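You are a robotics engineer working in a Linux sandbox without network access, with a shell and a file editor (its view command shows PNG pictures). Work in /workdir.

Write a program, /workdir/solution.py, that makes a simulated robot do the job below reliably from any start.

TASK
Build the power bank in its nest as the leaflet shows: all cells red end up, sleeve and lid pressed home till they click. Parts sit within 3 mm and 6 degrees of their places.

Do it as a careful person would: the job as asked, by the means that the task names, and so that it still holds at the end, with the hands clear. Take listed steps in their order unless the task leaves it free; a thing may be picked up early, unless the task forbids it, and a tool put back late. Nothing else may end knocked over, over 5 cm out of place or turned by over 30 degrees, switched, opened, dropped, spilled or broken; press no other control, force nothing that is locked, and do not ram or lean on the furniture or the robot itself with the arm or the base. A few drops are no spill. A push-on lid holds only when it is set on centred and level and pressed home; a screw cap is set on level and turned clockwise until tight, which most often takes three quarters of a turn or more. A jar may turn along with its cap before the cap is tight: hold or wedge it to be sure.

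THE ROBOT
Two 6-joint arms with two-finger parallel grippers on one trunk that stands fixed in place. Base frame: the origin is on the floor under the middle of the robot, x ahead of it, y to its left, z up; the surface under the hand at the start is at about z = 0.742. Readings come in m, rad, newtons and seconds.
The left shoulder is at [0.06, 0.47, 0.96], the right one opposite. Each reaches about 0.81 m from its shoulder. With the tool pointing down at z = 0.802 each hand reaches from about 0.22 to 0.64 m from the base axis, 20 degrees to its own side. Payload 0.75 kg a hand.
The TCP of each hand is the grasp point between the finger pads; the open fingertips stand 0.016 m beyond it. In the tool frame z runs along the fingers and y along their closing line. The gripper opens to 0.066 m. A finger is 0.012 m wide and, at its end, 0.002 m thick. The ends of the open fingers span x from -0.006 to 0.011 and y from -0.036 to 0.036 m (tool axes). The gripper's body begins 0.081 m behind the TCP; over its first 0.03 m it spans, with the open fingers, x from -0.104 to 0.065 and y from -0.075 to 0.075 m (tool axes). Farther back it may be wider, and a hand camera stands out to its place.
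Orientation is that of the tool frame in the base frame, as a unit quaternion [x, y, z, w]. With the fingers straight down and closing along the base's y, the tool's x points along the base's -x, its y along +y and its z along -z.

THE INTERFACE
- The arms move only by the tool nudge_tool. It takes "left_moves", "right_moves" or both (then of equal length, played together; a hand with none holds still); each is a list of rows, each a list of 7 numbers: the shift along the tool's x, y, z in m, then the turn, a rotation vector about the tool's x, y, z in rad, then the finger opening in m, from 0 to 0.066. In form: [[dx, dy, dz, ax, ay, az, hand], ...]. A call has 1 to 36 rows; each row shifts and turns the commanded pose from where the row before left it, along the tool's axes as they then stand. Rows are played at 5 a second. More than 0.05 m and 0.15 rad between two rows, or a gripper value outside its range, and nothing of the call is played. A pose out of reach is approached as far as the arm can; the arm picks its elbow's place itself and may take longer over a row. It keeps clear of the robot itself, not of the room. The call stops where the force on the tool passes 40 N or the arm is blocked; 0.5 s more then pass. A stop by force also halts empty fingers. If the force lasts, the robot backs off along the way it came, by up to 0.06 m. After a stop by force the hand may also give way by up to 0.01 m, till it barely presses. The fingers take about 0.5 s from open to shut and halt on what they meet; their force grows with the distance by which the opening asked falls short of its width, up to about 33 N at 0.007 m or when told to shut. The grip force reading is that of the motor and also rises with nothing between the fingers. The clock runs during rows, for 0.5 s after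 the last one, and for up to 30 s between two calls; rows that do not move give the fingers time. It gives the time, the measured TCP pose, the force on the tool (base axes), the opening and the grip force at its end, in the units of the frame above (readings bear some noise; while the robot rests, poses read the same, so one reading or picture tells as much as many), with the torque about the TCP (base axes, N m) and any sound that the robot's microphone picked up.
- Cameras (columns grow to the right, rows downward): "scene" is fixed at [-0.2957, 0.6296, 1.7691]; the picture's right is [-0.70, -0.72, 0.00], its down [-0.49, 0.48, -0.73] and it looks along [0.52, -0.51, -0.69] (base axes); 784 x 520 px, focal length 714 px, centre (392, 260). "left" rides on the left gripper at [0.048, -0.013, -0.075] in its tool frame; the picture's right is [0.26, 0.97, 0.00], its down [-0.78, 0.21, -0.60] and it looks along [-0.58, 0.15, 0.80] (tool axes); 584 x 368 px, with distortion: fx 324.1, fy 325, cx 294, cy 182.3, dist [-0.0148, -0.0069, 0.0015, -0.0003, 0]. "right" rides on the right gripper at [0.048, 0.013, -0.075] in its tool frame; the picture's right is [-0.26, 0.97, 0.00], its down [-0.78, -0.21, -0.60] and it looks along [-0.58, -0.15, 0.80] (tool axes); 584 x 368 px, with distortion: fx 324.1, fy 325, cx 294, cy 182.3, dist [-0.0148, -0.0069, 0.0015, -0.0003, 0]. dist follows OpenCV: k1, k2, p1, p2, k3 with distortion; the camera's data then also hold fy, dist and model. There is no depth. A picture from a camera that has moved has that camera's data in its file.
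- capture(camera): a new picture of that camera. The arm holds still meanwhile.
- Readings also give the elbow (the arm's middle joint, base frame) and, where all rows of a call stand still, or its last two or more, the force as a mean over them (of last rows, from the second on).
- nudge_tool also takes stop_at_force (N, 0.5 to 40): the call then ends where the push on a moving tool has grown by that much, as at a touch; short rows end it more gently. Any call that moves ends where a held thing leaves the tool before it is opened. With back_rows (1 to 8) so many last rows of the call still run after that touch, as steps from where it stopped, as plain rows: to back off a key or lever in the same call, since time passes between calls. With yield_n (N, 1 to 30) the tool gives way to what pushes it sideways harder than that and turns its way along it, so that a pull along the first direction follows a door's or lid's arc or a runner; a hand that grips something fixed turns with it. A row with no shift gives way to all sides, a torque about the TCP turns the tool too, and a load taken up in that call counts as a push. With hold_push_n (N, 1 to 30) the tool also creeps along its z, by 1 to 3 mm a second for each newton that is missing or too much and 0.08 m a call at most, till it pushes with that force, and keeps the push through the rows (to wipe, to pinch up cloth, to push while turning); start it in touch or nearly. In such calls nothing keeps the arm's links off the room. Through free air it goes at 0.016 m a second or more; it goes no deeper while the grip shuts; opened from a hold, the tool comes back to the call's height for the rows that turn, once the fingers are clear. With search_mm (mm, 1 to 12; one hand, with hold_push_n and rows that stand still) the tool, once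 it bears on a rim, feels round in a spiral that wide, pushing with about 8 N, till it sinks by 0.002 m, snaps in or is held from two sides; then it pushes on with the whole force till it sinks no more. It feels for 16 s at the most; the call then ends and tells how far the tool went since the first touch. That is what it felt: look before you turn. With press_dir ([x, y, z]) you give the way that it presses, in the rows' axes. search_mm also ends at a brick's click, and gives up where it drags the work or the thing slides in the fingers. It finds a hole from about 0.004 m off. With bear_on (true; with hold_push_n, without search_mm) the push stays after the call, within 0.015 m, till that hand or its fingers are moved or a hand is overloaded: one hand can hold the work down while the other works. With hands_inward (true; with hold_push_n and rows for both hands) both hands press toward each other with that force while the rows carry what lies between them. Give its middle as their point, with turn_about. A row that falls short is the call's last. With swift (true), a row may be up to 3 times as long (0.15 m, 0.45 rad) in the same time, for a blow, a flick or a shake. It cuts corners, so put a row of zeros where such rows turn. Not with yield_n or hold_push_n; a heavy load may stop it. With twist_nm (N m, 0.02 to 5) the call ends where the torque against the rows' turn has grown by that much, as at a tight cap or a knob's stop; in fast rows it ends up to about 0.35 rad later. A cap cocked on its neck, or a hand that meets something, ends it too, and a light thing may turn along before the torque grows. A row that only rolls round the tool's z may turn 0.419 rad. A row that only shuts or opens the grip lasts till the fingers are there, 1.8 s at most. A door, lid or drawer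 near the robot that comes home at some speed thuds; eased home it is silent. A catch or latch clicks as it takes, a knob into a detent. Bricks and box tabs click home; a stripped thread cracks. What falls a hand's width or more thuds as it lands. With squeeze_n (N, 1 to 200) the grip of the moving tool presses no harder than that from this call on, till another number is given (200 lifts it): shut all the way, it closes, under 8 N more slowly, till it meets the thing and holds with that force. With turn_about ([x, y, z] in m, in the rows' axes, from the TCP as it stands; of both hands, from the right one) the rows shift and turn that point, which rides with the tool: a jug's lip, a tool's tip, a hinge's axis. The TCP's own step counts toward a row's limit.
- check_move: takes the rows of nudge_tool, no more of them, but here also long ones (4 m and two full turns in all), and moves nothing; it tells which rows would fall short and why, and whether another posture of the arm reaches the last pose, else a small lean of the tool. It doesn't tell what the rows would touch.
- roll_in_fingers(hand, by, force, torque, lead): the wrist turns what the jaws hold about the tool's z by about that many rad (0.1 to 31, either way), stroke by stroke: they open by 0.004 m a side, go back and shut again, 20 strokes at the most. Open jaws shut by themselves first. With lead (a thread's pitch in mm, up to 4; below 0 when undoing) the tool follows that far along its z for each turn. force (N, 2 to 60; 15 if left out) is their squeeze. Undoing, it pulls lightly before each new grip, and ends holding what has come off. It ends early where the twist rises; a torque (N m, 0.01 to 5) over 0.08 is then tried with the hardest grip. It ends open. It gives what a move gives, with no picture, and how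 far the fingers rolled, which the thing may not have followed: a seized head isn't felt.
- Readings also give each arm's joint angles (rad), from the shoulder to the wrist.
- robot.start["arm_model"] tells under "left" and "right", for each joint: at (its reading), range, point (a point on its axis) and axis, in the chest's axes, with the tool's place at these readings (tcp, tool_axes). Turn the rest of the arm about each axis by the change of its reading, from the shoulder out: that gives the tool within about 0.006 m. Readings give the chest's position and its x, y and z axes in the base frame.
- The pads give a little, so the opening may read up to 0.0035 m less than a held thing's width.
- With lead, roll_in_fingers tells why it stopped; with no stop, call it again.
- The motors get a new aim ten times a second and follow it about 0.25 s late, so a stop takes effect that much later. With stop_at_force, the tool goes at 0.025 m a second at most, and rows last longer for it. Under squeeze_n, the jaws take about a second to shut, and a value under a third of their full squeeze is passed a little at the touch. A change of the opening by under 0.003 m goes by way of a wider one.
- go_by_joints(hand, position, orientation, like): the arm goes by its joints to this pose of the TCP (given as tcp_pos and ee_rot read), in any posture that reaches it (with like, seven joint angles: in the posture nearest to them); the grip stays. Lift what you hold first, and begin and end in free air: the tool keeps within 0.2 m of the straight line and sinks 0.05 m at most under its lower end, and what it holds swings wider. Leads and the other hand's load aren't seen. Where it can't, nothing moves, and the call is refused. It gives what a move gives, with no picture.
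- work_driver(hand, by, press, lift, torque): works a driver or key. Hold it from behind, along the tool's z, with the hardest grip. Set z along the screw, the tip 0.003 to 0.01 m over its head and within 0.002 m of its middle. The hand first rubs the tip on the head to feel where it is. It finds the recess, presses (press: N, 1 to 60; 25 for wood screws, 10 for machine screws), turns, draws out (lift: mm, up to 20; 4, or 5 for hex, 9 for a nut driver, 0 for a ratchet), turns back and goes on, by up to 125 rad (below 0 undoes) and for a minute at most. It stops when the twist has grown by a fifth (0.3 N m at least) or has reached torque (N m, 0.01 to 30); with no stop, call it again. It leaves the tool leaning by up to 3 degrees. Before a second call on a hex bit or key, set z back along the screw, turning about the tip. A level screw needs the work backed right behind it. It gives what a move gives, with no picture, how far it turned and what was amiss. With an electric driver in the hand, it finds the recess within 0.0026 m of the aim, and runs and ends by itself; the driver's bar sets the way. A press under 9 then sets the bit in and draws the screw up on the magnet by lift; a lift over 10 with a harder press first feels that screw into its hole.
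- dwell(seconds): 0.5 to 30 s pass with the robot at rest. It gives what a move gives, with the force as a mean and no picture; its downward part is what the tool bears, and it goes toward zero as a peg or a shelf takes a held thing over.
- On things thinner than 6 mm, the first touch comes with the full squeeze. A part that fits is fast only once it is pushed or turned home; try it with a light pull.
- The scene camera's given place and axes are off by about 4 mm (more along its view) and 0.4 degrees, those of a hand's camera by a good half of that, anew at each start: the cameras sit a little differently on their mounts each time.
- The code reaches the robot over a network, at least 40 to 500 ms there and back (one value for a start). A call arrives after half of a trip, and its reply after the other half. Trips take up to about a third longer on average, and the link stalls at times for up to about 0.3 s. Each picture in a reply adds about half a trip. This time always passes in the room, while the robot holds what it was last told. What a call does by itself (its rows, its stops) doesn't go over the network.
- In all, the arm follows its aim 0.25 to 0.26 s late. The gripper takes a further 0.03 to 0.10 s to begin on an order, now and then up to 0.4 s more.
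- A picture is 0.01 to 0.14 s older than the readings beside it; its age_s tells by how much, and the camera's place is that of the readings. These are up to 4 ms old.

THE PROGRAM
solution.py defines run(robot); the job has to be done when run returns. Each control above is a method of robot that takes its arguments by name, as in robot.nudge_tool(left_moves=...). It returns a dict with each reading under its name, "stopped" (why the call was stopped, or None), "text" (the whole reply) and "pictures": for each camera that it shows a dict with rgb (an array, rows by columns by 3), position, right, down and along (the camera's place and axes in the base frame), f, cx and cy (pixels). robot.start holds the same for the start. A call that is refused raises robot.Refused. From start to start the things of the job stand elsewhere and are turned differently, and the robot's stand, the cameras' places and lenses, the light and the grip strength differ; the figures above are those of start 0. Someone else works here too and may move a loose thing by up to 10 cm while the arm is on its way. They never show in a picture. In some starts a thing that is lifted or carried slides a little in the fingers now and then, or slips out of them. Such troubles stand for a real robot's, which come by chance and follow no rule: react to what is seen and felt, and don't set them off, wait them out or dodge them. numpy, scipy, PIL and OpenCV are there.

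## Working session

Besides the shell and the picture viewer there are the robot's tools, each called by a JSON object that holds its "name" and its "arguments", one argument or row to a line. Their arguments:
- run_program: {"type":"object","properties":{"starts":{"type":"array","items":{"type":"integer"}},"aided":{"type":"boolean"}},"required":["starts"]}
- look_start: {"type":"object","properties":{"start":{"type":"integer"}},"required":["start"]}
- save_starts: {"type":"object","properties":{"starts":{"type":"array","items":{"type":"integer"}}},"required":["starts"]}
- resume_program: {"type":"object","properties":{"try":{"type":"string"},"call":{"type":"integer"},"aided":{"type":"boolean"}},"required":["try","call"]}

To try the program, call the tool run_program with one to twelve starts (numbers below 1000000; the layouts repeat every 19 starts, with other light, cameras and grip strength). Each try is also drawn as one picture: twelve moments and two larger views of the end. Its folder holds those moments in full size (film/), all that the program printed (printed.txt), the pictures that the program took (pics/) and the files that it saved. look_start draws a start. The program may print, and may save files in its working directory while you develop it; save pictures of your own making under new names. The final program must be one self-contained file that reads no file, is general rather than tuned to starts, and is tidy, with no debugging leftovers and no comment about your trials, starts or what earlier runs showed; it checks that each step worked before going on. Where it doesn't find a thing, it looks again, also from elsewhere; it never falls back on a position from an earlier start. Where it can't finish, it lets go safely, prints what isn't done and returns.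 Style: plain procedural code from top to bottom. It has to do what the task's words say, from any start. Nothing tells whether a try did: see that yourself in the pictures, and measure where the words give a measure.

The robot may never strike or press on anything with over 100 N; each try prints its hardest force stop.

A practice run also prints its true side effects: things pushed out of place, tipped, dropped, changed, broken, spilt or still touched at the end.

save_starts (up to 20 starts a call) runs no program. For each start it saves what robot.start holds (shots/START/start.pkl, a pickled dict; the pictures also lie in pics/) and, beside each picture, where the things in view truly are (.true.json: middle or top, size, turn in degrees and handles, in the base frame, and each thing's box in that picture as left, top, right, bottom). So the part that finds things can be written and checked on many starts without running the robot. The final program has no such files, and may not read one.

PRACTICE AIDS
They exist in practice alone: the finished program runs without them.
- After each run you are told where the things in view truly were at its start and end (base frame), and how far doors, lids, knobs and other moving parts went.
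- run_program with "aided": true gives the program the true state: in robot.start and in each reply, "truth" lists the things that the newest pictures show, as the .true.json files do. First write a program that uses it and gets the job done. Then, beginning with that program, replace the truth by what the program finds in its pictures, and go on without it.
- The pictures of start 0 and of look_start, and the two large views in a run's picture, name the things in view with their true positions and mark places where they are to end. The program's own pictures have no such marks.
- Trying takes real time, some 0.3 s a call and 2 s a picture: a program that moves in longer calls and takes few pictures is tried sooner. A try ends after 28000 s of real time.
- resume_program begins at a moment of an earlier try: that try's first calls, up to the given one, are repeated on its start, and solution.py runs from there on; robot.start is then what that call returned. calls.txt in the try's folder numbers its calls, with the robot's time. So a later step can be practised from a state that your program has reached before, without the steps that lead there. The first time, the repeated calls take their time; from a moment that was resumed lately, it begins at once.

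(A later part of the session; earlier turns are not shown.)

```bash
cd /workdir; ls; ls src dev runs; wc -l src/*.py dev/*.py solution.py
```

```text
dev
pics
runs
shots
solution.py
src
start0
v
dev:
an5.py
an6.py
an8.py
base.py
cal0_left.pkl
cal0_right.pkl
e1.py
e2.py
e3.py
e4.py
e5.py
e6.py
e7.py
e8.py
e9.py
fit2_blue.pkl
fit2_cage.pkl
fit2_cap.pkl
fit2_cell.pkl
fit2_green.pkl
fit2_lid.pkl
fit2_nest.pkl
fit2_red.pkl
fit2_sleeve.pkl
fit_blue.pkl
fit_cage.pkl
fit_cap.pkl
fit_cell.pkl
fit_green.pkl
fit_lid.pkl
fit_nest.pkl
fit_red.pkl
fit_sleeve.pkl
fitfinger.py
fitmodels.py
gam.py
grip.py
h1.py
jl.py
job0.pkl
kin.py
lib.py
log4.pkl
log5.pkl
maps.py
mk.sh
mont.py
nests.pkl
nests.py
refit.py
show.py
spec.py
t_ekf.py
trk.py
truth0.py

runs:
002_start6
003_start0
004_start0
005_start0
006_start0
006_start19
006_start38
007_start2
007_start9
008_start2
009_start2
010_start0
011_start13
011_start18
011_start9
012_start13
012_start18
013_start18
014_start13
014_start18
015_start13
015_start18

src:
a_geom.py
b_shape.py
c_parts.py
d_kin.py
e_vision.py
f_belief.py
g_motion.py
h_look.py
i_room.py
j_plan.py
k_handle.py
    81 src/a_geom.py
   140 src/b_shape.py
   169 src/c_parts.py
    68 src/d_kin.py
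   188 src/e_vision.py
   118 src/f_belief.py
   103 src/g_motion.py
    42 src/h_look.py
   100 src/i_room.py
   116 src/j_plan.py
   129 src/k_handle.py
    13 dev/an5.py
    11 dev/an6.py
    13 dev/an8.py
    43 dev/base.py
    19 dev/e1.py
    31 dev/e2.py
    40 dev/e3.py
    29 dev/e4.py
    60 dev/e5.py
    31 dev/e6.py
    40 dev/e7.py
    24 dev/e8.py
    11 dev/e9.py
    55 dev/fitfinger.py
    80 dev/fitmodels.py
    30 dev/gam.py
    28 dev/grip.py
    35 dev/h1.py
     9 dev/jl.py
    46 dev/kin.py
    40 dev/lib.py
    34 dev/maps.py
    12 dev/mont.py
    26 dev/nests.py
    16 dev/refit.py
    14 dev/show.py
    67 dev/spec.py
    38 dev/t_ekf.py
   107 dev/trk.py
     1 dev/truth0.py
  1330 solution.py
  3587 total
```

```bash
cd /workdir; cat src/a_geom.py src/b_shape.py src/c_parts.py
```

```text
import itertools
from functools import lru_cache
from types import SimpleNamespace as Record

import cv2
import numpy as np
from scipy.linalg import block_diag
from scipy.spatial import ConvexHull
from scipy.spatial.transform import Rotation

# ----------------------------------------------------------------------------
# Geometry. Poses are 4 x 4 matrices in the base frame, lengths are in metres.
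# ----------------------------------------------------------------------------

MM = 0.001
DEG = np.pi / 180
UP = np.array([0.0, 0.0, 1.0])


def unit(v):
    v = np.asarray(v, float)
    return v / np.maximum(np.linalg.norm(v, axis=-1, keepdims=True), 1e-12)


def turn(rotvec):
    return cv2.Rodrigues(np.asarray(rotvec, float))[0]


def rotvec_of(R):
    return Rotation.from_matrix(R).as_rotvec()


def pose(position=(0, 0, 0), R=np.eye(3)):
    T = np.eye(4)
    T[:3, :3], T[:3, 3] = R, position
    return T


def level(position, yaw=0.0):
    return pose(position, turn(UP * yaw))


def inv(T):
    return pose(-T[:3, :3].T @ T[:3, 3], T[:3, :3].T)


def apply(T, points):
    return np.asarray(points) @ T[:3, :3].T + T[:3, 3]


def moved(T, step):
    """T shifted by step[:3] and turned about its own origin by step[3:], in base axes."""
    step = np.r_[step, 0, 0, 0][:6]
    return pose(T[:3, 3] + step[:3], turn(step[3:]) @ T[:3, :3])


def raised(T, height):
    """Takes one pose or a stack of them."""
    T = np.array(T)
    T[..., 2, 3] += height
    return T


def step_between(A, B):
    return np.r_[B[:3, 3] - A[:3, 3], rotvec_of(B[:3, :3] @ A[:3, :3].T)]


def yaw_of(T):
    return np.arctan2(T[1, 0], T[0, 0])


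def tilt_of(T):
    return np.arccos(np.clip(T[2, 2], -1, 1))


def wrap(angle):
    return (angle + np.pi) % (2 * np.pi) - np.pi


def size(v):
    return float(np.linalg.norm(v))
# ----------------------------------------------------------------------------
# Shapes. A shape is a list of pieces, given in millimetres: edges that show in
# a picture, and convex solids that hide what lies behind them. The origin is
# the middle of the underside, and x runs along the long side.
# ----------------------------------------------------------------------------

BRIGHTER, DARKER, EITHER = 1, -1, 0
CORNERS = ((1, 1), (-1, 1), (-1, -1), (1, -1))


def rim(x, y, length, width, radius, z, inside=EITHER, weight=1.0):
    """The level outline of a rounded rectangle; `inside` tells how it looks against the outside."""
    hx, hy = length / 2 - radius, width / 2 - radius
    points, normals = [], []
    for k, (sx, sy) in enumerate(CORNERS):
        corner = np.array([x + sx * hx, y + sy * hy])
        if radius > 1.4:
            n = int(radius * 0.6 + 1.5)
            for a in (k + (np.arange(n) + 0.5) / n) * np.pi / 2:
                normals.append(np.array([np.cos(a), np.sin(a)]))
                points.append(corner + radius * normals[-1])
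        side = np.array([x, y]) + np.array(CORNERS[(k + 1) % 4]) * (hx, hy) - corner
        normal = np.array([-np.sin(k * np.pi / 2), np.cos(k * np.pi / 2)])
        n = int(size(side) / 2.3 + 0.3)
        for s in (np.arange(n) + 0.8) / (n + 0.6):
            normals.append(normal)
            points.append(corner + radius * normal + s * side)
    P, N = np.array(points), np.array(normals)
    one = np.ones(len(P))
    return [("edges", np.c_[P * MM, z * MM * one, -N[:, 1], N[:, 0], 0 * one, -N, 0 * one,
                            inside * one, weight * one])]


def ring(x, y, diameter, z, inside=EITHER, weight=1.0):
    return rim(x, y, diameter, diameter, diameter / 2, z, inside, weight)


def hull(corners):
    """The convex solid spanned by some corners: its planes, and the corners themselves."""
    corners = np.array(corners) * MM
    planes = np.unique(ConvexHull(corners).equations.round(6), axis=0)
    return [("solid", (planes * (1, 1, 1, -1), corners))]


def solid(x, y, length, width, radius, z0, z1):
    """An upright prism over a rounded rectangle."""
    n = 0 if radius <= 0 else 4 if 2 * radius >= width else 1
    corners = [(x + sx * (length / 2 - radius) + radius * np.cos(a),
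                y + sy * (width / 2 - radius) + radius * np.sin(a), z)
               for k, (sx, sy) in enumerate(CORNERS) for z in (z0, z1)
               for a in (k + np.linspace(0, 1, n + 1)) * np.pi / 2]
    return hull(np.unique(np.round(corners, 6), axis=0))


def line(start, end, inward, inside=EITHER, weight=1.0):
    start, end = np.array(start, float), np.array(end, float)
    n = int(size(end - start) / 2.3 + 1)
    rows = np.tile(np.r_[start, unit(end - start), unit(inward), inside, weight], (n, 1))
    rows[:, :3] = (start + np.outer((np.arange(n) + 0.8) / (n + 0.6), end - start)) * MM
    return [("edges", rows)]


def walls(length, width, thickness, z0, z1, radius=0.0):
    """Four walls, by their outer size."""
    pieces = []
    for s in (1, -1):
        pieces += solid(s * (length - thickness) / 2, 0, thickness, width - radius, 0, z0, z1)
        pieces += solid(0, s * (width - thickness) / 2, length - radius, thickness, 0, z0, z1)
    return pieces


def flanks(x, y, length, width, radius, z0, z1, inside=EITHER, weight=1.0):
    """The two upright outlines of a prism, which depend on where it is seen from."""
    return [("flanks", np.r_[np.array([x, y, length, width, radius, z0, z1]) * MM, inside, weight])]


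def cloud_on(form):
    """Points that cover the faces of a shape's solids."""
    pitch, points = max(4 * MM, form["radius"] / 30), [form["corners"]]
    for corners in form["solids"]:
        for a, b, c in corners[ConvexHull(corners).simplices]:
            n = int(max(size(b - a), size(c - a), size(c - b)) / pitch) + 1
            i, j = np.triu_indices(n + 1)
            points.append(a + np.outer(i / n, b - a) + np.outer(1 - j / n, c - a))
    points = np.vstack(points)
    return points[np.unique(np.floor(points / pitch), axis=0, return_index=True)[1]]


def shape(pieces):
    """Gathers pieces into arrays. An edge row is: point, tangent, inward, inside, weight."""
    of = {kind: [data for k, data in pieces if k == kind] for kind in ("edges", "solid", "flanks")}
    solids = [corners for _, corners in of["solid"]]
    corners = np.vstack(solids)
    middle = (corners.min(axis=0) + corners.max(axis=0)) / 2
    return {"edges": np.vstack(of["edges"] or [np.zeros((0, 11))]), "flanks": of["flanks"],
            "planes": np.vstack([planes for planes, _ in of["solid"]]),
            "first": np.cumsum([0] + [len(planes) for planes, _ in of["solid"][:-1]]),
            "solids": solids, "corners": corners, "low": corners.min(axis=0), "high": corners.max(axis=0),
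            "middle": middle, "radius": np.linalg.norm(corners - middle, axis=1).max()}


def edges_seen_from(form, eye):
    """A shape's edge rows together with its flanks as they stand for an eye in the shape's frame."""
    rows = [form["edges"]]
    for x, y, length, width, radius, z0, z1, inside, weight in form["flanks"]:
        centres = (x, y) + np.array(CORNERS) * (length / 2 - radius, width / 2 - radius) - eye[:2]
        away = np.linalg.norm(centres, axis=1)
        ahead = np.arctan2(y - eye[1], x - eye[0])
        n = int((z1 - z0) / (2.3 * MM) + 0.3)
        if size((x, y) - eye[:2]) < 0.55 * np.hypot(length, width) or n == 0:
            continue
        for side in (1, -1):
            bearing = wrap(np.arctan2(centres[:, 1], centres[:, 0]) - ahead)
            bearing += side * np.arcsin(np.minimum(radius / away, 1))
            k = np.argmax(side * bearing)
            normal = side * np.array([-np.sin(ahead + bearing[k]), np.cos(ahead + bearing[k])])
            row = np.r_[eye[:2] + centres[k] + radius * normal, 0, UP, -normal, 0, inside, weight]
            rows.append(np.tile(row, (n, 1)))
            rows[-1][:, 2] = z0 + (z1 - z0) * (np.arange(n) + 0.8) / (n + 0.6)
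    return np.vstack(rows)


def hidden(form, T, eye, points, grow=-0.08 * MM):
    """Which points the shape at T hides from the eye."""
    planes, first = form["planes"], form["first"]
    normals = planes[:, :3] @ T[:3, :3].T
    room = planes[:, 3] + grow - normals @ (eye - T[:3, 3])
    speed = (points - eye) @ normals.T
    at = room / np.where(np.abs(speed) < 1e-12, 1e-12, speed)
    enters = np.maximum.reduceat(np.where(speed < 0, at, 0), first, axis=1)
    leaves = np.minimum.reduceat(np.where(speed >= 0, at, 1), first, axis=1)
    return (np.maximum(enters, 0) < np.minimum(leaves, 1)).any(axis=1)


def distance_to(form, T, points, most=30 * MM):
    """About how near the points come to the shape at T; negative if one lies inside."""
    local = apply(inv(T), points)
    near = local[((local > form["low"] - most) & (local < form["high"] + most)).all(axis=1)]
    outside = near @ form["planes"][:, :3].T - form["planes"][:, 3]
    return np.maximum.reduceat(outside, form["first"], axis=1).min(initial=most)
# ----------------------------------------------------------------------------
# The kit, the things around it and the gripper, as shapes.
# ----------------------------------------------------------------------------

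TABLE = 0.742
SIDES = (1, -1)
POCKETS = [(x, y) for x in (-22, 0, 22) for y in (-11, 11)]
SWITCH = (0, -11.5)
TIP = np.array([3.6, 0, 16.0]) * MM
TIP_HALF_WIDTH = 4.9 * MM
WIDE_OPEN = 66 * MM


def block(x, y, length, width, radius, z0, z1, inside=EITHER, weight=1.0):
    return solid(x, y, length, width, radius, z0, z1) + rim(x, y, length, width, radius, z1, inside, weight)


def cylinder(diameter, height):
    radius = diameter / 2
    return (block(0, 0, diameter, diameter, radius, 0, height) + ring(0, 0, diameter, 0)
            + flanks(0, 0, diameter, diameter, radius, 0, height))


def nest_shape():
    """The nest's origin is the middle of its plate's top; the yellow stripe lies toward -y."""
    pieces = block(0, 0, 110, 91.9, 5, -6, 0, BRIGHTER) + rim(0, -40.25, 60.7, 8.2, 0, 0.1)
    for k in SIDES:
        pieces += solid(k * 66, 0, 22, 23.5, 0, -6, -3) + line((k * 77, -11, -3), (k * 77, 11, -3), (-k, 0, 0), BRIGHTER)
        for m in SIDES:
            pieces += line((k * 57, m * 11.75, -3), (k * 76, m * 11.75, -3), (0, -m, 0), BRIGHTER)
            pieces += block(k * 41.6, m * 23.5, 5, 19.1, 0, 0, 4.1, BRIGHTER, 0.5)
            pieces += block(k * 30.6, m * 30.55, 14.8, 5, 0, 0, 4.1, BRIGHTER, 0.5)
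    return shape(pieces)


def cap_shape():
    return shape(block(0, 0, 76, 54, 3.5, 0, 7.9) + rim(0, 0, 76, 54, 3.5, 0, EITHER, 0.3)
                 + rim(0, 0, 72, 50, 2.2, 13.7, BRIGHTER) + rim(0, 0, 69.6, 47.4, 0, 13.7, DARKER)
                 + rim(0, 0, 69.6, 47.4, 0, 8.05, BRIGHTER, 0.5) + walls(72, 50, 1.2, 7.9, 13.7, 1))


def green_shape():
    pieces = block(0, 0, 67.5, 45.6, 2.2, 0, 1.6)
    for x, y in POCKETS:
        pieces += ring(x, y, 9.5, 2.46, BRIGHTER)
    return shape(pieces)


def cage_shape():
    pieces = (rim(0, 0, 68, 46, 2.5, 36, BRIGHTER) + rim(0, 0, 68, 46, 2.5, 0, BRIGHTER, 0.3)
              + flanks(0, 0, 68, 46, 2.5, 0, 36, BRIGHTER) + walls(68, 46, 2.3, 0, 36, 2)
              + solid(0, 0, 66, 2.6, 0, 0, 36))
    for x, y in POCKETS:
        pieces += rim(x, y, 19.35, 19.35, 0, 36, DARKER)
    for k in SIDES:
        pieces += solid(k * 11, 0, 2.6, 44, 0, 0, 36) + block(k * 11, 0, 4, 4, 2, 36, 79.5, BRIGHTER)
        pieces += flanks(k * 11, 0, 4, 4, 2, 36, 79, EITHER, 0.7)
    return shape(pieces)


def cell_shape():
    return shape(cylinder(18.4, 64.4) + ring(0, 0, 15.7, 64.5, DARKER) + ring(0, 0, 8, 65, BRIGHTER))


def blue_shape():
    pieces = block(0, 0, 66, 44, 2.3, 0, 1.6)
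    for k in SIDES:
        pieces += ring(k * 11, 0, 5.6, 1.6, DARKER, 2) + block(k * 27, 0, 4.9, 36, 0, 1.6, 6.7)
        pieces += rim(k * 27, 0, 4.9, 36, 0, 1.6, DARKER, 0.5)
    return shape(pieces)


def red_shape():
    pieces = (block(0, 0, 66, 44, 2.3, 0, 1.6) + block(-22, -11, 9.5, 9.5, 0, 1.6, 2.4)
              + block(22, -11, 9, 9, 0, 1.6, 5.7) + block(*SWITCH, 7.9, 7.9, 0, 1.6, 3.65, BRIGHTER)
              + block(*SWITCH, 4.8, 4.8, 2.4, 3.65, 7.35, DARKER))
    for k in SIDES:
        pieces += ring(k * 11, 0, 5.55, 1.6, DARKER, 2) + block(k * 19, 12, 14.7, 7.25, 0, 1.6, 10.1, BRIGHTER)
    return shape(pieces)


def button_shape():
    return shape(cylinder(12, 11.5))


def sleeve_shape():
    return shape(rim(0, 0, 76, 53.9, 4.2, 79.4, BRIGHTER) + rim(0, 0, 72.75, 50.7, 2.7, 79.4, DARKER)
                 + rim(0, 0, 76, 53.9, 4.2, 0, EITHER, 0.7) + flanks(0, 0, 76, 53.9, 4.2, 0, 79.4)
                 + walls(76, 54, 1.6, 0, 79.4, 3))


def lid_shape():
    pieces = block(0, 0, 76, 54, 4.3, 4, 13) + solid(0, 0, 72, 50, 2, 0, 4) + ring(*SWITCH, 14.5, 13, DARKER)
    for k in SIDES:
        pieces += rim(k * 19, 12, 15.25, 7.8, 0, 13, DARKER)
    for k in range(4):
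        pieces += ring(14.2 + 4.57 * k, -12, 2.9, 13, BRIGHTER)
    return shape(pieces)


def stand_shape():
    pieces = block(0, 0, 250, 44, 5, 0, 23)
    for k in range(6):
        pieces += ring(40 * k - 100, 0, 20, 23, DARKER)
    return shape(pieces)


def leaflet_shape():
    """A tent card whose printed face looks toward -y."""
    pieces = hull([(k * 210, y, z) for k in SIDES for y, z in ((-96, 0), (96, 0), (0, 265))])
    pieces += line((-210, -96.2, 0), (210, -96.2, 0), (0, 0.3, 1), BRIGHTER)
    for k in SIDES:
        pieces += line((k * 210, -96.2, 0), (k * 210, -0.2, 265), (-k, 0, 0))
    form = shape(pieces)
    form["edges"] = form["edges"][::3]
    return form


def finger_solids(side, gap):
    """A finger's blade and its root, in the tool frame; `gap` is the opening in millimetres."""
    blade = [(-1.3, 0, 16), (8.5, 0, 16), (-1.3, 2.2, 16), (8.5, 2.2, 16), (-26, 6.4, -50), (22, 6.4, -50),
             (-22, 27, -50), (22, 27, -50), (-16, 21.5, -30), (17.8, 21.5, -30)]
    root = [(x, y, z) for x, z in ((-26, -50), (-22, -78), (22, -78), (31, -56), (31, -46), (20, -34))
            for y in (6.4, 28)]
    return [piece for part in (blade, root) for piece in hull([(x, side * (y + gap / 2), z) for x, y, z in part])]


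@lru_cache(64)
def jaws_shape(gap):
    pieces = []
    for k in SIDES:
        y = k * gap / 2
        pieces += finger_solids(k, gap)
        pieces += line((-1.3, y - k * 0.1, 16), (-14.05, y + k * 3.35, -20), (0.3, k, 0), DARKER)
        pieces += line((8.52, y + k * 2.2, 16), (14.85, y + k * 15.25, -15), (-1, 0, -0.3), DARKER)
        pieces += line((-0.3, y - k * 0.1, 16), (7.5, y - k * 0.1, 16), (0, k, -1), DARKER, 2)
    return shape(pieces)


def hand_shape():
    """The gripper without its fingers: rail, camera, front bracket and wrist."""
    return shape(solid(-3, 0, 68, 152, 0, -108, -75) + solid(48, 0, 38, 50, 0, -100, -67)
                 + solid(-82, 0, 74, 52, 0, -145, -94) + solid(-12, 0, 76, 76, 0, -215, -105))


HAND = hand_shape()


def kind(form, width=0, tips=(), folds=1, fair=0.6):
    """`width` is gripped with the fingertips at one of the heights `tips`. The thing looks the same
    after 1 / `folds` of a turn, and a fit to it counts when it has a support of `fair`."""
    return Record(form=form, cloud=cloud_on(form), width=width * MM, tips=np.array(tips) * MM, folds=folds, fair=fair)


ROUND = 24
KINDS = {
    "nest": kind(nest_shape()),
    "leaflet": kind(leaflet_shape()),
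    "stand": kind(stand_shape()),
    "cap": kind(cap_shape(), 54, (2.5, 4.5), 2, fair=0.42),
    "green": kind(green_shape(), 45.6, (-1.5,), 2),
    "cage": kind(cage_shape(), 46, (18,), 2),
    "cell": kind(cell_shape(), 18.4, (52, 44, 34), ROUND, fair=0.5),
    "blue": kind(blue_shape(), 44, (-3,), 2),
    "red": kind(red_shape(), 44, (-2.5,)),
    "button": kind(button_shape(), 12, (4,), ROUND, fair=0.5),
    "sleeve": kind(sleeve_shape(), 54, (55, 35), 2),
    "lid": kind(lid_shape(), 54, (5.5,), fair=0.5),
}
```

```bash
cd /workdir; cat src/d_kin.py src/e_vision.py
```

```text
# ----------------------------------------------------------------------------
# Kinematics. Joints: waist, shoulder, elbow, forearm roll, wrist bend, wrist roll.
# ----------------------------------------------------------------------------

HANDS = ("left", "right")
SHOULDER = {"left": np.array([0.06, 0.47, 0.96]), "right": np.array([0.06, -0.47, 0.96])}
UPPER_ARM, FOREARM, WRIST_TO_TCP, ELBOW_CRANK = 0.30594, 0.3, 0.1997, 0.1974
LOWEST = np.array([-3.054, -1.815, 0.1974, -3.054, -1.832, -3.054])
HIGHEST = np.array([3.054, 1.2217, 3.106, 3.054, 2.199, 3.054])


def about_y(a):
    return np.array([[np.cos(a), 0, np.sin(a)], [0, 1, 0], [-np.sin(a), 0, np.cos(a)]])


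def about_z(a):
    return np.array([[np.cos(a), -np.sin(a), 0], [np.sin(a), np.cos(a), 0], [0, 0, 1]])


def chain(hand, q):
    """The tool's pose, and each joint's axis with a point on it."""
    waist = about_z(q[0])
    elbow = SHOULDER[hand] + waist @ about_y(q[1] + ELBOW_CRANK) @ UP * UPPER_ARM
    forearm = waist @ about_y(q[1] + q[2])
    wrist = elbow + forearm[:, 2] * FOREARM
    bent = forearm @ about_z(q[3]) @ about_y(q[4])
    tool = pose(wrist + bent[:, 2] * WRIST_TO_TCP, bent @ about_z(q[5]))
    axes = np.array([UP, waist[:, 1], waist[:, 1], forearm[:, 2], bent[:, 1], bent[:, 2]])
    return tool, axes, np.array([SHOULDER[hand], SHOULDER[hand], elbow, wrist, wrist, wrist])


def tool_at(hand, q):
    return chain(hand, q)[0]


def jacobian(hand, q):
    tool, axes, points = chain(hand, q)
    return tool, np.c_[np.cross(axes, tool[:3, 3] - points), axes].T


def joints_for(hand, T):
    """The joint angles for a tool pose or a stack of poses, elbow up; NaN where it is too far away."""
    x, y, z = np.moveaxis(T[..., :3, 3] - T[..., :3, 2] * WRIST_TO_TCP - SHOULDER[hand], -1, 0)
    bend = (x * x + y * y + z * z - UPPER_ARM ** 2 - FOREARM ** 2) / (2 * UPPER_ARM * FOREARM)
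    bend = np.where(np.abs(bend) <= 1, np.arccos(np.clip(bend, -1, 1)), np.nan)
    lean = np.arctan2(np.hypot(x, y), z) - np.arctan2(FOREARM * np.sin(bend), UPPER_ARM + FOREARM * np.cos(bend))
    waist, pitch = np.arctan2(y, x), lean + bend
    cw, sw, cp, sp = np.cos(waist), np.sin(waist), np.cos(pitch), np.sin(pitch)
    forearm = np.array([[cw * cp, sw * cp, -sp], [-sw, cw, 0 * cw], [cw * sp, sw * sp, cp]])
    R = np.einsum("ij...,...jk->ik...", forearm, T[..., :3, :3])
    return np.stack([waist, lean - ELBOW_CRANK, bend + ELBOW_CRANK, np.arctan2(R[1, 2], R[0, 2]),
                     np.arccos(np.clip(R[2, 2], -1, 1)), np.arctan2(R[2, 1], -R[2, 0])], axis=-1)


def joints_near(hand, q, T, angle_error):
    """Sharpens coarse joint angles by a reading of the tool's pose."""
    weight = np.repeat([1 / (0.05 * MM), 1 / angle_error], 3)
    for _ in range(2):
        tool, J = jacobian(hand, q)
        q = q + np.linalg.lstsq(np.r_[J * weight[:, None], np.eye(6) / 0.001],
                                np.r_[step_between(tool, T) * weight, np.zeros(6)], rcond=None)[0]
    return q


def joints_read(reply, hand):
    q = np.array(reply[hand + "_joint angles"])[[0, 1, 3, 4, 5, 6]] * ((-1, 1, 1, -1, 1, -1) if hand == "left" else 1)
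    T = pose(reply[hand + "_tcp_pos"], Rotation.from_quat(reply[hand + "_ee_rot"]).as_matrix())
    return joints_near(hand, q, T, 0.001)
# ----------------------------------------------------------------------------
# Pictures: laying a shape's edges onto the edges that a picture shows.
# ----------------------------------------------------------------------------

GAMMA = 2.2
BEARINGS = 16


def view_of(picture):
    """A picture with its lens. Edges are measured in linear light, where blur does not shift them."""
    axes = np.array([picture["right"], picture["down"], picture["along"]]).T
    light = (((np.arange(256) + 0.5) / 256) ** GAMMA).astype("f4")[picture["rgb"]]
    grey = picture["rgb"].astype("f4").mean(axis=2)
    grain = np.median(np.abs(cv2.Laplacian(cv2.GaussianBlur(grey, (0, 0), 0.6), cv2.CV_32F)))
    return Record(rgb=picture["rgb"], light=cv2.GaussianBlur(light, (0, 0), 0.6), faint=0.8 + 0.5 * grain,
                  stated=pose(picture["position"], Rotation.from_matrix(axes).as_matrix()),
                  focal=np.array([picture["f"], picture.get("fy", picture["f"])]),
                  centre=np.array([picture["cx"], picture["cy"]]) - 0.5,
                  dist=np.array(picture.get("dist", np.zeros(5)), float), evidence={})


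def project(view, points):
    p = (points - view.pose[:3, 3]) @ view.pose[:3, :3]
    x, y = np.moveaxis(np.clip(p[..., :2] / np.maximum(p[..., 2:], MM), -2, 2), -1, 0)
    k1, k2, p1, p2, k3 = view.dist
    r = x * x + y * y
    gain = 1 + r * (k1 + r * (k2 + r * k3))
    bent = (x * gain + 2 * p1 * x * y + p2 * (r + 2 * x * x), y * gain + p1 * (r + 2 * y * y) + 2 * p2 * x * y)
    return np.stack(bent, axis=-1) * view.focal + view.centre


def in_picture(view, pixels, border=4):
    height, width = view.rgb.shape[:2]
    return (pixels > border).all(axis=-1) & (pixels < (width - 1 - border, height - 1 - border)).all(axis=-1)


def sample(image, pixels):
    grid = pixels.astype("f4").reshape(len(pixels), -1, 2)
    values = cv2.remap(image, grid, None, cv2.INTER_LINEAR, borderMode=cv2.BORDER_REPLICATE)
    return values.reshape(pixels.shape[:-1] + (-1,))


def unhidden(view, points, blinds):
    """Which points lie in the picture and behind none of the blinds: (shape, pose, growth)."""
    eye = view.pose[:3, 3]
    seen = in_picture(view, project(view, points))
    nearer = points + 1.5 * MM * unit(eye - points)
    for form, T, grow in blinds:
        middle = apply(T, form["middle"]) - eye
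        rays = nearer - eye
        along = np.clip(rays @ middle / (rays * rays).sum(axis=1), 0, 1)
        near = seen & (np.linalg.norm(rays * along[:, None] - middle, axis=1) < form["radius"] + grow)
        if near.any():
            seen[near] = ~hidden(form, T, eye, nearer[near], grow)
    return seen


def visible_edges(view, form, T, blinds):
    """The shape's edge rows that the camera can see, and their share of all that face it."""
    eye = view.pose[:3, 3]
    rows = edges_seen_from(form, apply(inv(T), eye))
    rows = rows[~hidden(form, T, eye, apply(T, rows[:, :3]))]
    seen = unhidden(view, apply(T, rows[:, :3]), blinds)
    return rows[seen], seen.sum() / max(len(seen), 1)


def outline(view, rows, T):
    """Edge rows in the picture: pixels, inward normals, and the pixels' motion per step of the pose."""
    points, axes = apply(T, rows[:, :3]), view.pose[:3, :3]
    p = (points - view.pose[:3, 3]) @ axes
    flow = (axes.T[:2] - (p[:, :2] / p[:, 2:])[:, :, None] * axes[:, 2]) * (view.focal / p[:, 2:])[:, :, None]
    tangent = np.einsum("nij,nj->ni", flow, rows[:, 3:6] @ T[:3, :3].T)
    inward = np.einsum("nij,nj->ni", flow, rows[:, 6:9] @ T[:3, :3].T)
    normal = unit(np.c_[-tangent[:, 1], tangent[:, 0]])
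    normal[(normal * inward).sum(axis=1) < 0] *= -1
    motion = np.concatenate([flow, np.cross((points - T[:3, 3])[:, None], flow)], axis=2)
    return project(view, points), normal, motion


def nearest_edges(view, pixels, normal, inside, reach):
    """For each pixel: how far along its normal the best edge lies, and how distinct it is (0 to 1)."""
    s = np.arange(-reach - 1.5, reach + 1.6, 0.5)
    across = pixels[:, None] + s[:, None] * normal[:, None]
    profile = sum(sample(view.light, across + k * normal[:, None, ::-1] * (1, -1)) for k in (-1.2, 0, 1.2)) / 3
    profile *= 255 / GAMMA * profile.mean(axis=(1, 2), keepdims=True) ** (1 / GAMMA - 1)
    slope = profile[:, 2:] - profile[:, :-2]
    strength = np.sqrt((slope * slope).mean(axis=2))
    middle = strength[:, 1:-1]
    peak = (middle >= strength[:, :-2]) & (middle > strength[:, 2:]) & (middle > view.faint)
    peak &= inside[:, None] * slope[:, 1:-1].mean(axis=2) > -0.3 * middle
    score = peak * middle / (middle + 8) * np.exp(-0.5 * (s[2:-2] / (0.6 * reach)) ** 2)
    i, k = np.arange(len(pixels)), score.argmax(axis=1)
    before, at, after = strength[i, k], strength[i, k + 1], strength[i, k + 2]
    offset = s[k + 2] + np.clip(0.25 * (before - after) / np.minimum(before - 2 * at + after, -1e-6), -0.5, 0.5)
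    return offset, (score[i, k] > 0) * (at / (at + 3 * view.faint)) ** 2


def evidence_maps(view, slack):
    """Per bearing, how surely an edge that brightens that way lies within `slack` pixels of each pixel."""
    if not view.evidence:
        smooth = cv2.GaussianBlur(view.rgb.astype("f4"), (0, 0), 0.8)
        gx, gy = (cv2.Sobel(smooth, cv2.CV_32F, *d, scale=1 / 8) for d in ((1, 0), (0, 1)))
        xx, yy, xy = (cv2.transform(g, np.full((1, 3), 1 / 3)) for g in (gx * gx, gy * gy, gx * gy))
        strength, angle = np.sqrt(xx + yy), 0.5 * np.arctan2(2 * xy, xx - yy)
        c, s = np.cos(angle), np.sin(angle)
        here = np.indices(angle.shape, dtype="f4")
        beside = [cv2.remap(strength, here[1] + k * c, here[0] + k * s, cv2.INTER_LINEAR) for k in (1, -1)]
        ridge = (strength >= np.maximum(*beside)) * strength ** 2 / (strength ** 2 + (2.5 * view.faint) ** 2)
        brightens = (gx.mean(axis=2) * c + gy.mean(axis=2) * s) / (strength + 1e-6)
        maps = []
        for a in np.arange(BEARINGS) * 2 * np.pi / BEARINGS:
            agree = c * float(np.cos(a)) + s * float(np.sin(a))
            maps.append(ridge * np.clip(8 * np.abs(agree) - 6.7, 0, 1) * (agree * brightens > -0.3))
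        view.evidence[0] = (np.array(maps) * 255).astype("u1")
    if slack not in view.evidence:
        disc = cv2.getStructuringElement(cv2.MORPH_ELLIPSE, (2 * slack + 1, 2 * slack + 1))
        maps = np.array([cv2.GaussianBlur(cv2.dilate(m, disc), (0, 0), 0.6 * slack) for m in view.evidence[0]])
        maps[:, (0, -1)] = maps[:, :, (0, -1)] = 0
        view.evidence[slack] = np.r_[maps, np.maximum(maps, np.roll(maps, BEARINGS // 2, axis=0))]
    return view.evidence[slack]


def likely_poses(view, rows, T, spread, count):
    """Scores a grid of poses within the covariance `spread` of T; gives the best as (score, pose)."""
    rows = rows[np.linspace(0, len(rows) - 1, min(len(rows), 90)).astype(int)]
    pixels, normal, motion = outline(view, rows, T)
    root = np.linalg.cholesky(spread + 1e-12 * np.eye(6))
    across = np.einsum("ni,nij->nj", normal, motion) @ root
    _, sway, ways = np.linalg.svd(across / np.sqrt(len(rows)), full_matrices=False)
    pitch = 1.2
    while np.prod(2 * np.round(2.6 * sway / pitch) + 1) > 12000:
        pitch *= 1.15
    axes = [np.arange(-n, n + 1) * pitch / max(s, 1e-9) for s, n in zip(sway, np.round(2.6 * sway / pitch))]
    grid = np.stack(np.meshgrid(*axes), axis=-1).reshape(-1, len(axes))
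    grid = grid[(grid * grid).sum(axis=1) < 3.3 ** 2]
    steps = grid @ ways @ root.T
    maps = evidence_maps(view, int(min(round(pitch), 5)))
    bearing = np.arctan2(normal[:, 1], normal[:, 0]) + np.pi * (rows[:, 9] == DARKER)
    layer = np.round(bearing * BEARINGS / (2 * np.pi)).astype(int) % BEARINGS + BEARINGS * (rows[:, 9] == EITHER)
    u, v = (np.clip(pixels[:, k] + 0.5 + steps @ motion[:, k].T, 0, maps.shape[2 - k] - 1).astype(int)
            for k in (0, 1))
    score = maps[layer, v, u] @ rows[:, 10] / (255 * rows[:, 10].sum()) - 0.004 * (grid * grid).sum(axis=1)
    best = []
    while len(best) < count and score.max() > 0:
        k = score.argmax()
        best.append((score[k], moved(T, steps[k])))
        score[np.linalg.norm((grid - grid[k]) * sway, axis=1) < 2.1 * pitch] = 0
    return best


def refine(view, form, start, T, spread, blinds, reaches=(3.5, 2.5, 2.0, 1.5)):
    """Fits a shape from `start`, held near T by the covariance `spread`; None if too little of it shows.

    The answer gives the pose, the share of the visible edges that the picture bears out, and the
    picture's own knowledge of the pose as an information matrix and a gradient."""
    hold, fitted = np.linalg.inv(spread + 1e-12 * np.eye(6)), start
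    for i, reach in enumerate(reaches):
        if i % 2 == 0:
            rows, shown = visible_edges(view, form, fitted, blinds)
        if len(rows) < 12:
            return None
        pixels, normal, motion = outline(view, rows, fitted)
        offset, distinct = nearest_edges(view, pixels, normal, rows[:, 9], reach)
        J, step = np.einsum("ni,nij->nj", normal, motion), np.zeros(6)
        for scale in (reach, reach / 2, reach / 3):
            weight = distinct * rows[:, 10] / (1 + ((offset - J @ step) / scale) ** 2) ** 2
            weight /= 0.25 ** 2 + 0.04 ** 2 * weight.sum()
            knowledge = J.T @ (J * weight[:, None])
            step = np.linalg.solve(knowledge + hold, J.T @ (weight * offset) + hold @ step_between(fitted, T))
        fitted, miss = moved(fitted, step), offset - J @ step
    borne = np.minimum(distinct / 0.2, 1) / (1 + (miss / 0.7) ** 4)
    away = step_between(T, fitted)
    return Record(pose=fitted, support=borne @ rows[:, 10] / rows[:, 10].sum(), shown=shown,
                  knowledge=knowledge, gradient=J.T @ (weight * miss), surprise=np.sqrt(away @ hold @ away))


def locate(view, form, T, spread, blinds, tries=3):
    """The best fit of a shape that is expected at T with the covariance `spread`, or None."""
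    rows, _ = visible_edges(view, form, T, blinds)
    if len(rows) < 12:
        return None
    _, normal, motion = outline(view, rows, T)
    J = np.einsum("ni,nij->nj", normal, motion)
    starts = [T]
    if np.einsum("ni,ij,nj->", J, spread, J) / len(J) > 1.2 ** 2:
        starts += [start for _, start in likely_poses(view, rows, T, spread, tries)]
    fits = [refine(view, form, start, T, spread, blinds) for start in starts]
    return max(filter(None, fits), key=lambda fit: fit.support - 0.004 * fit.surprise ** 2, default=None)
```

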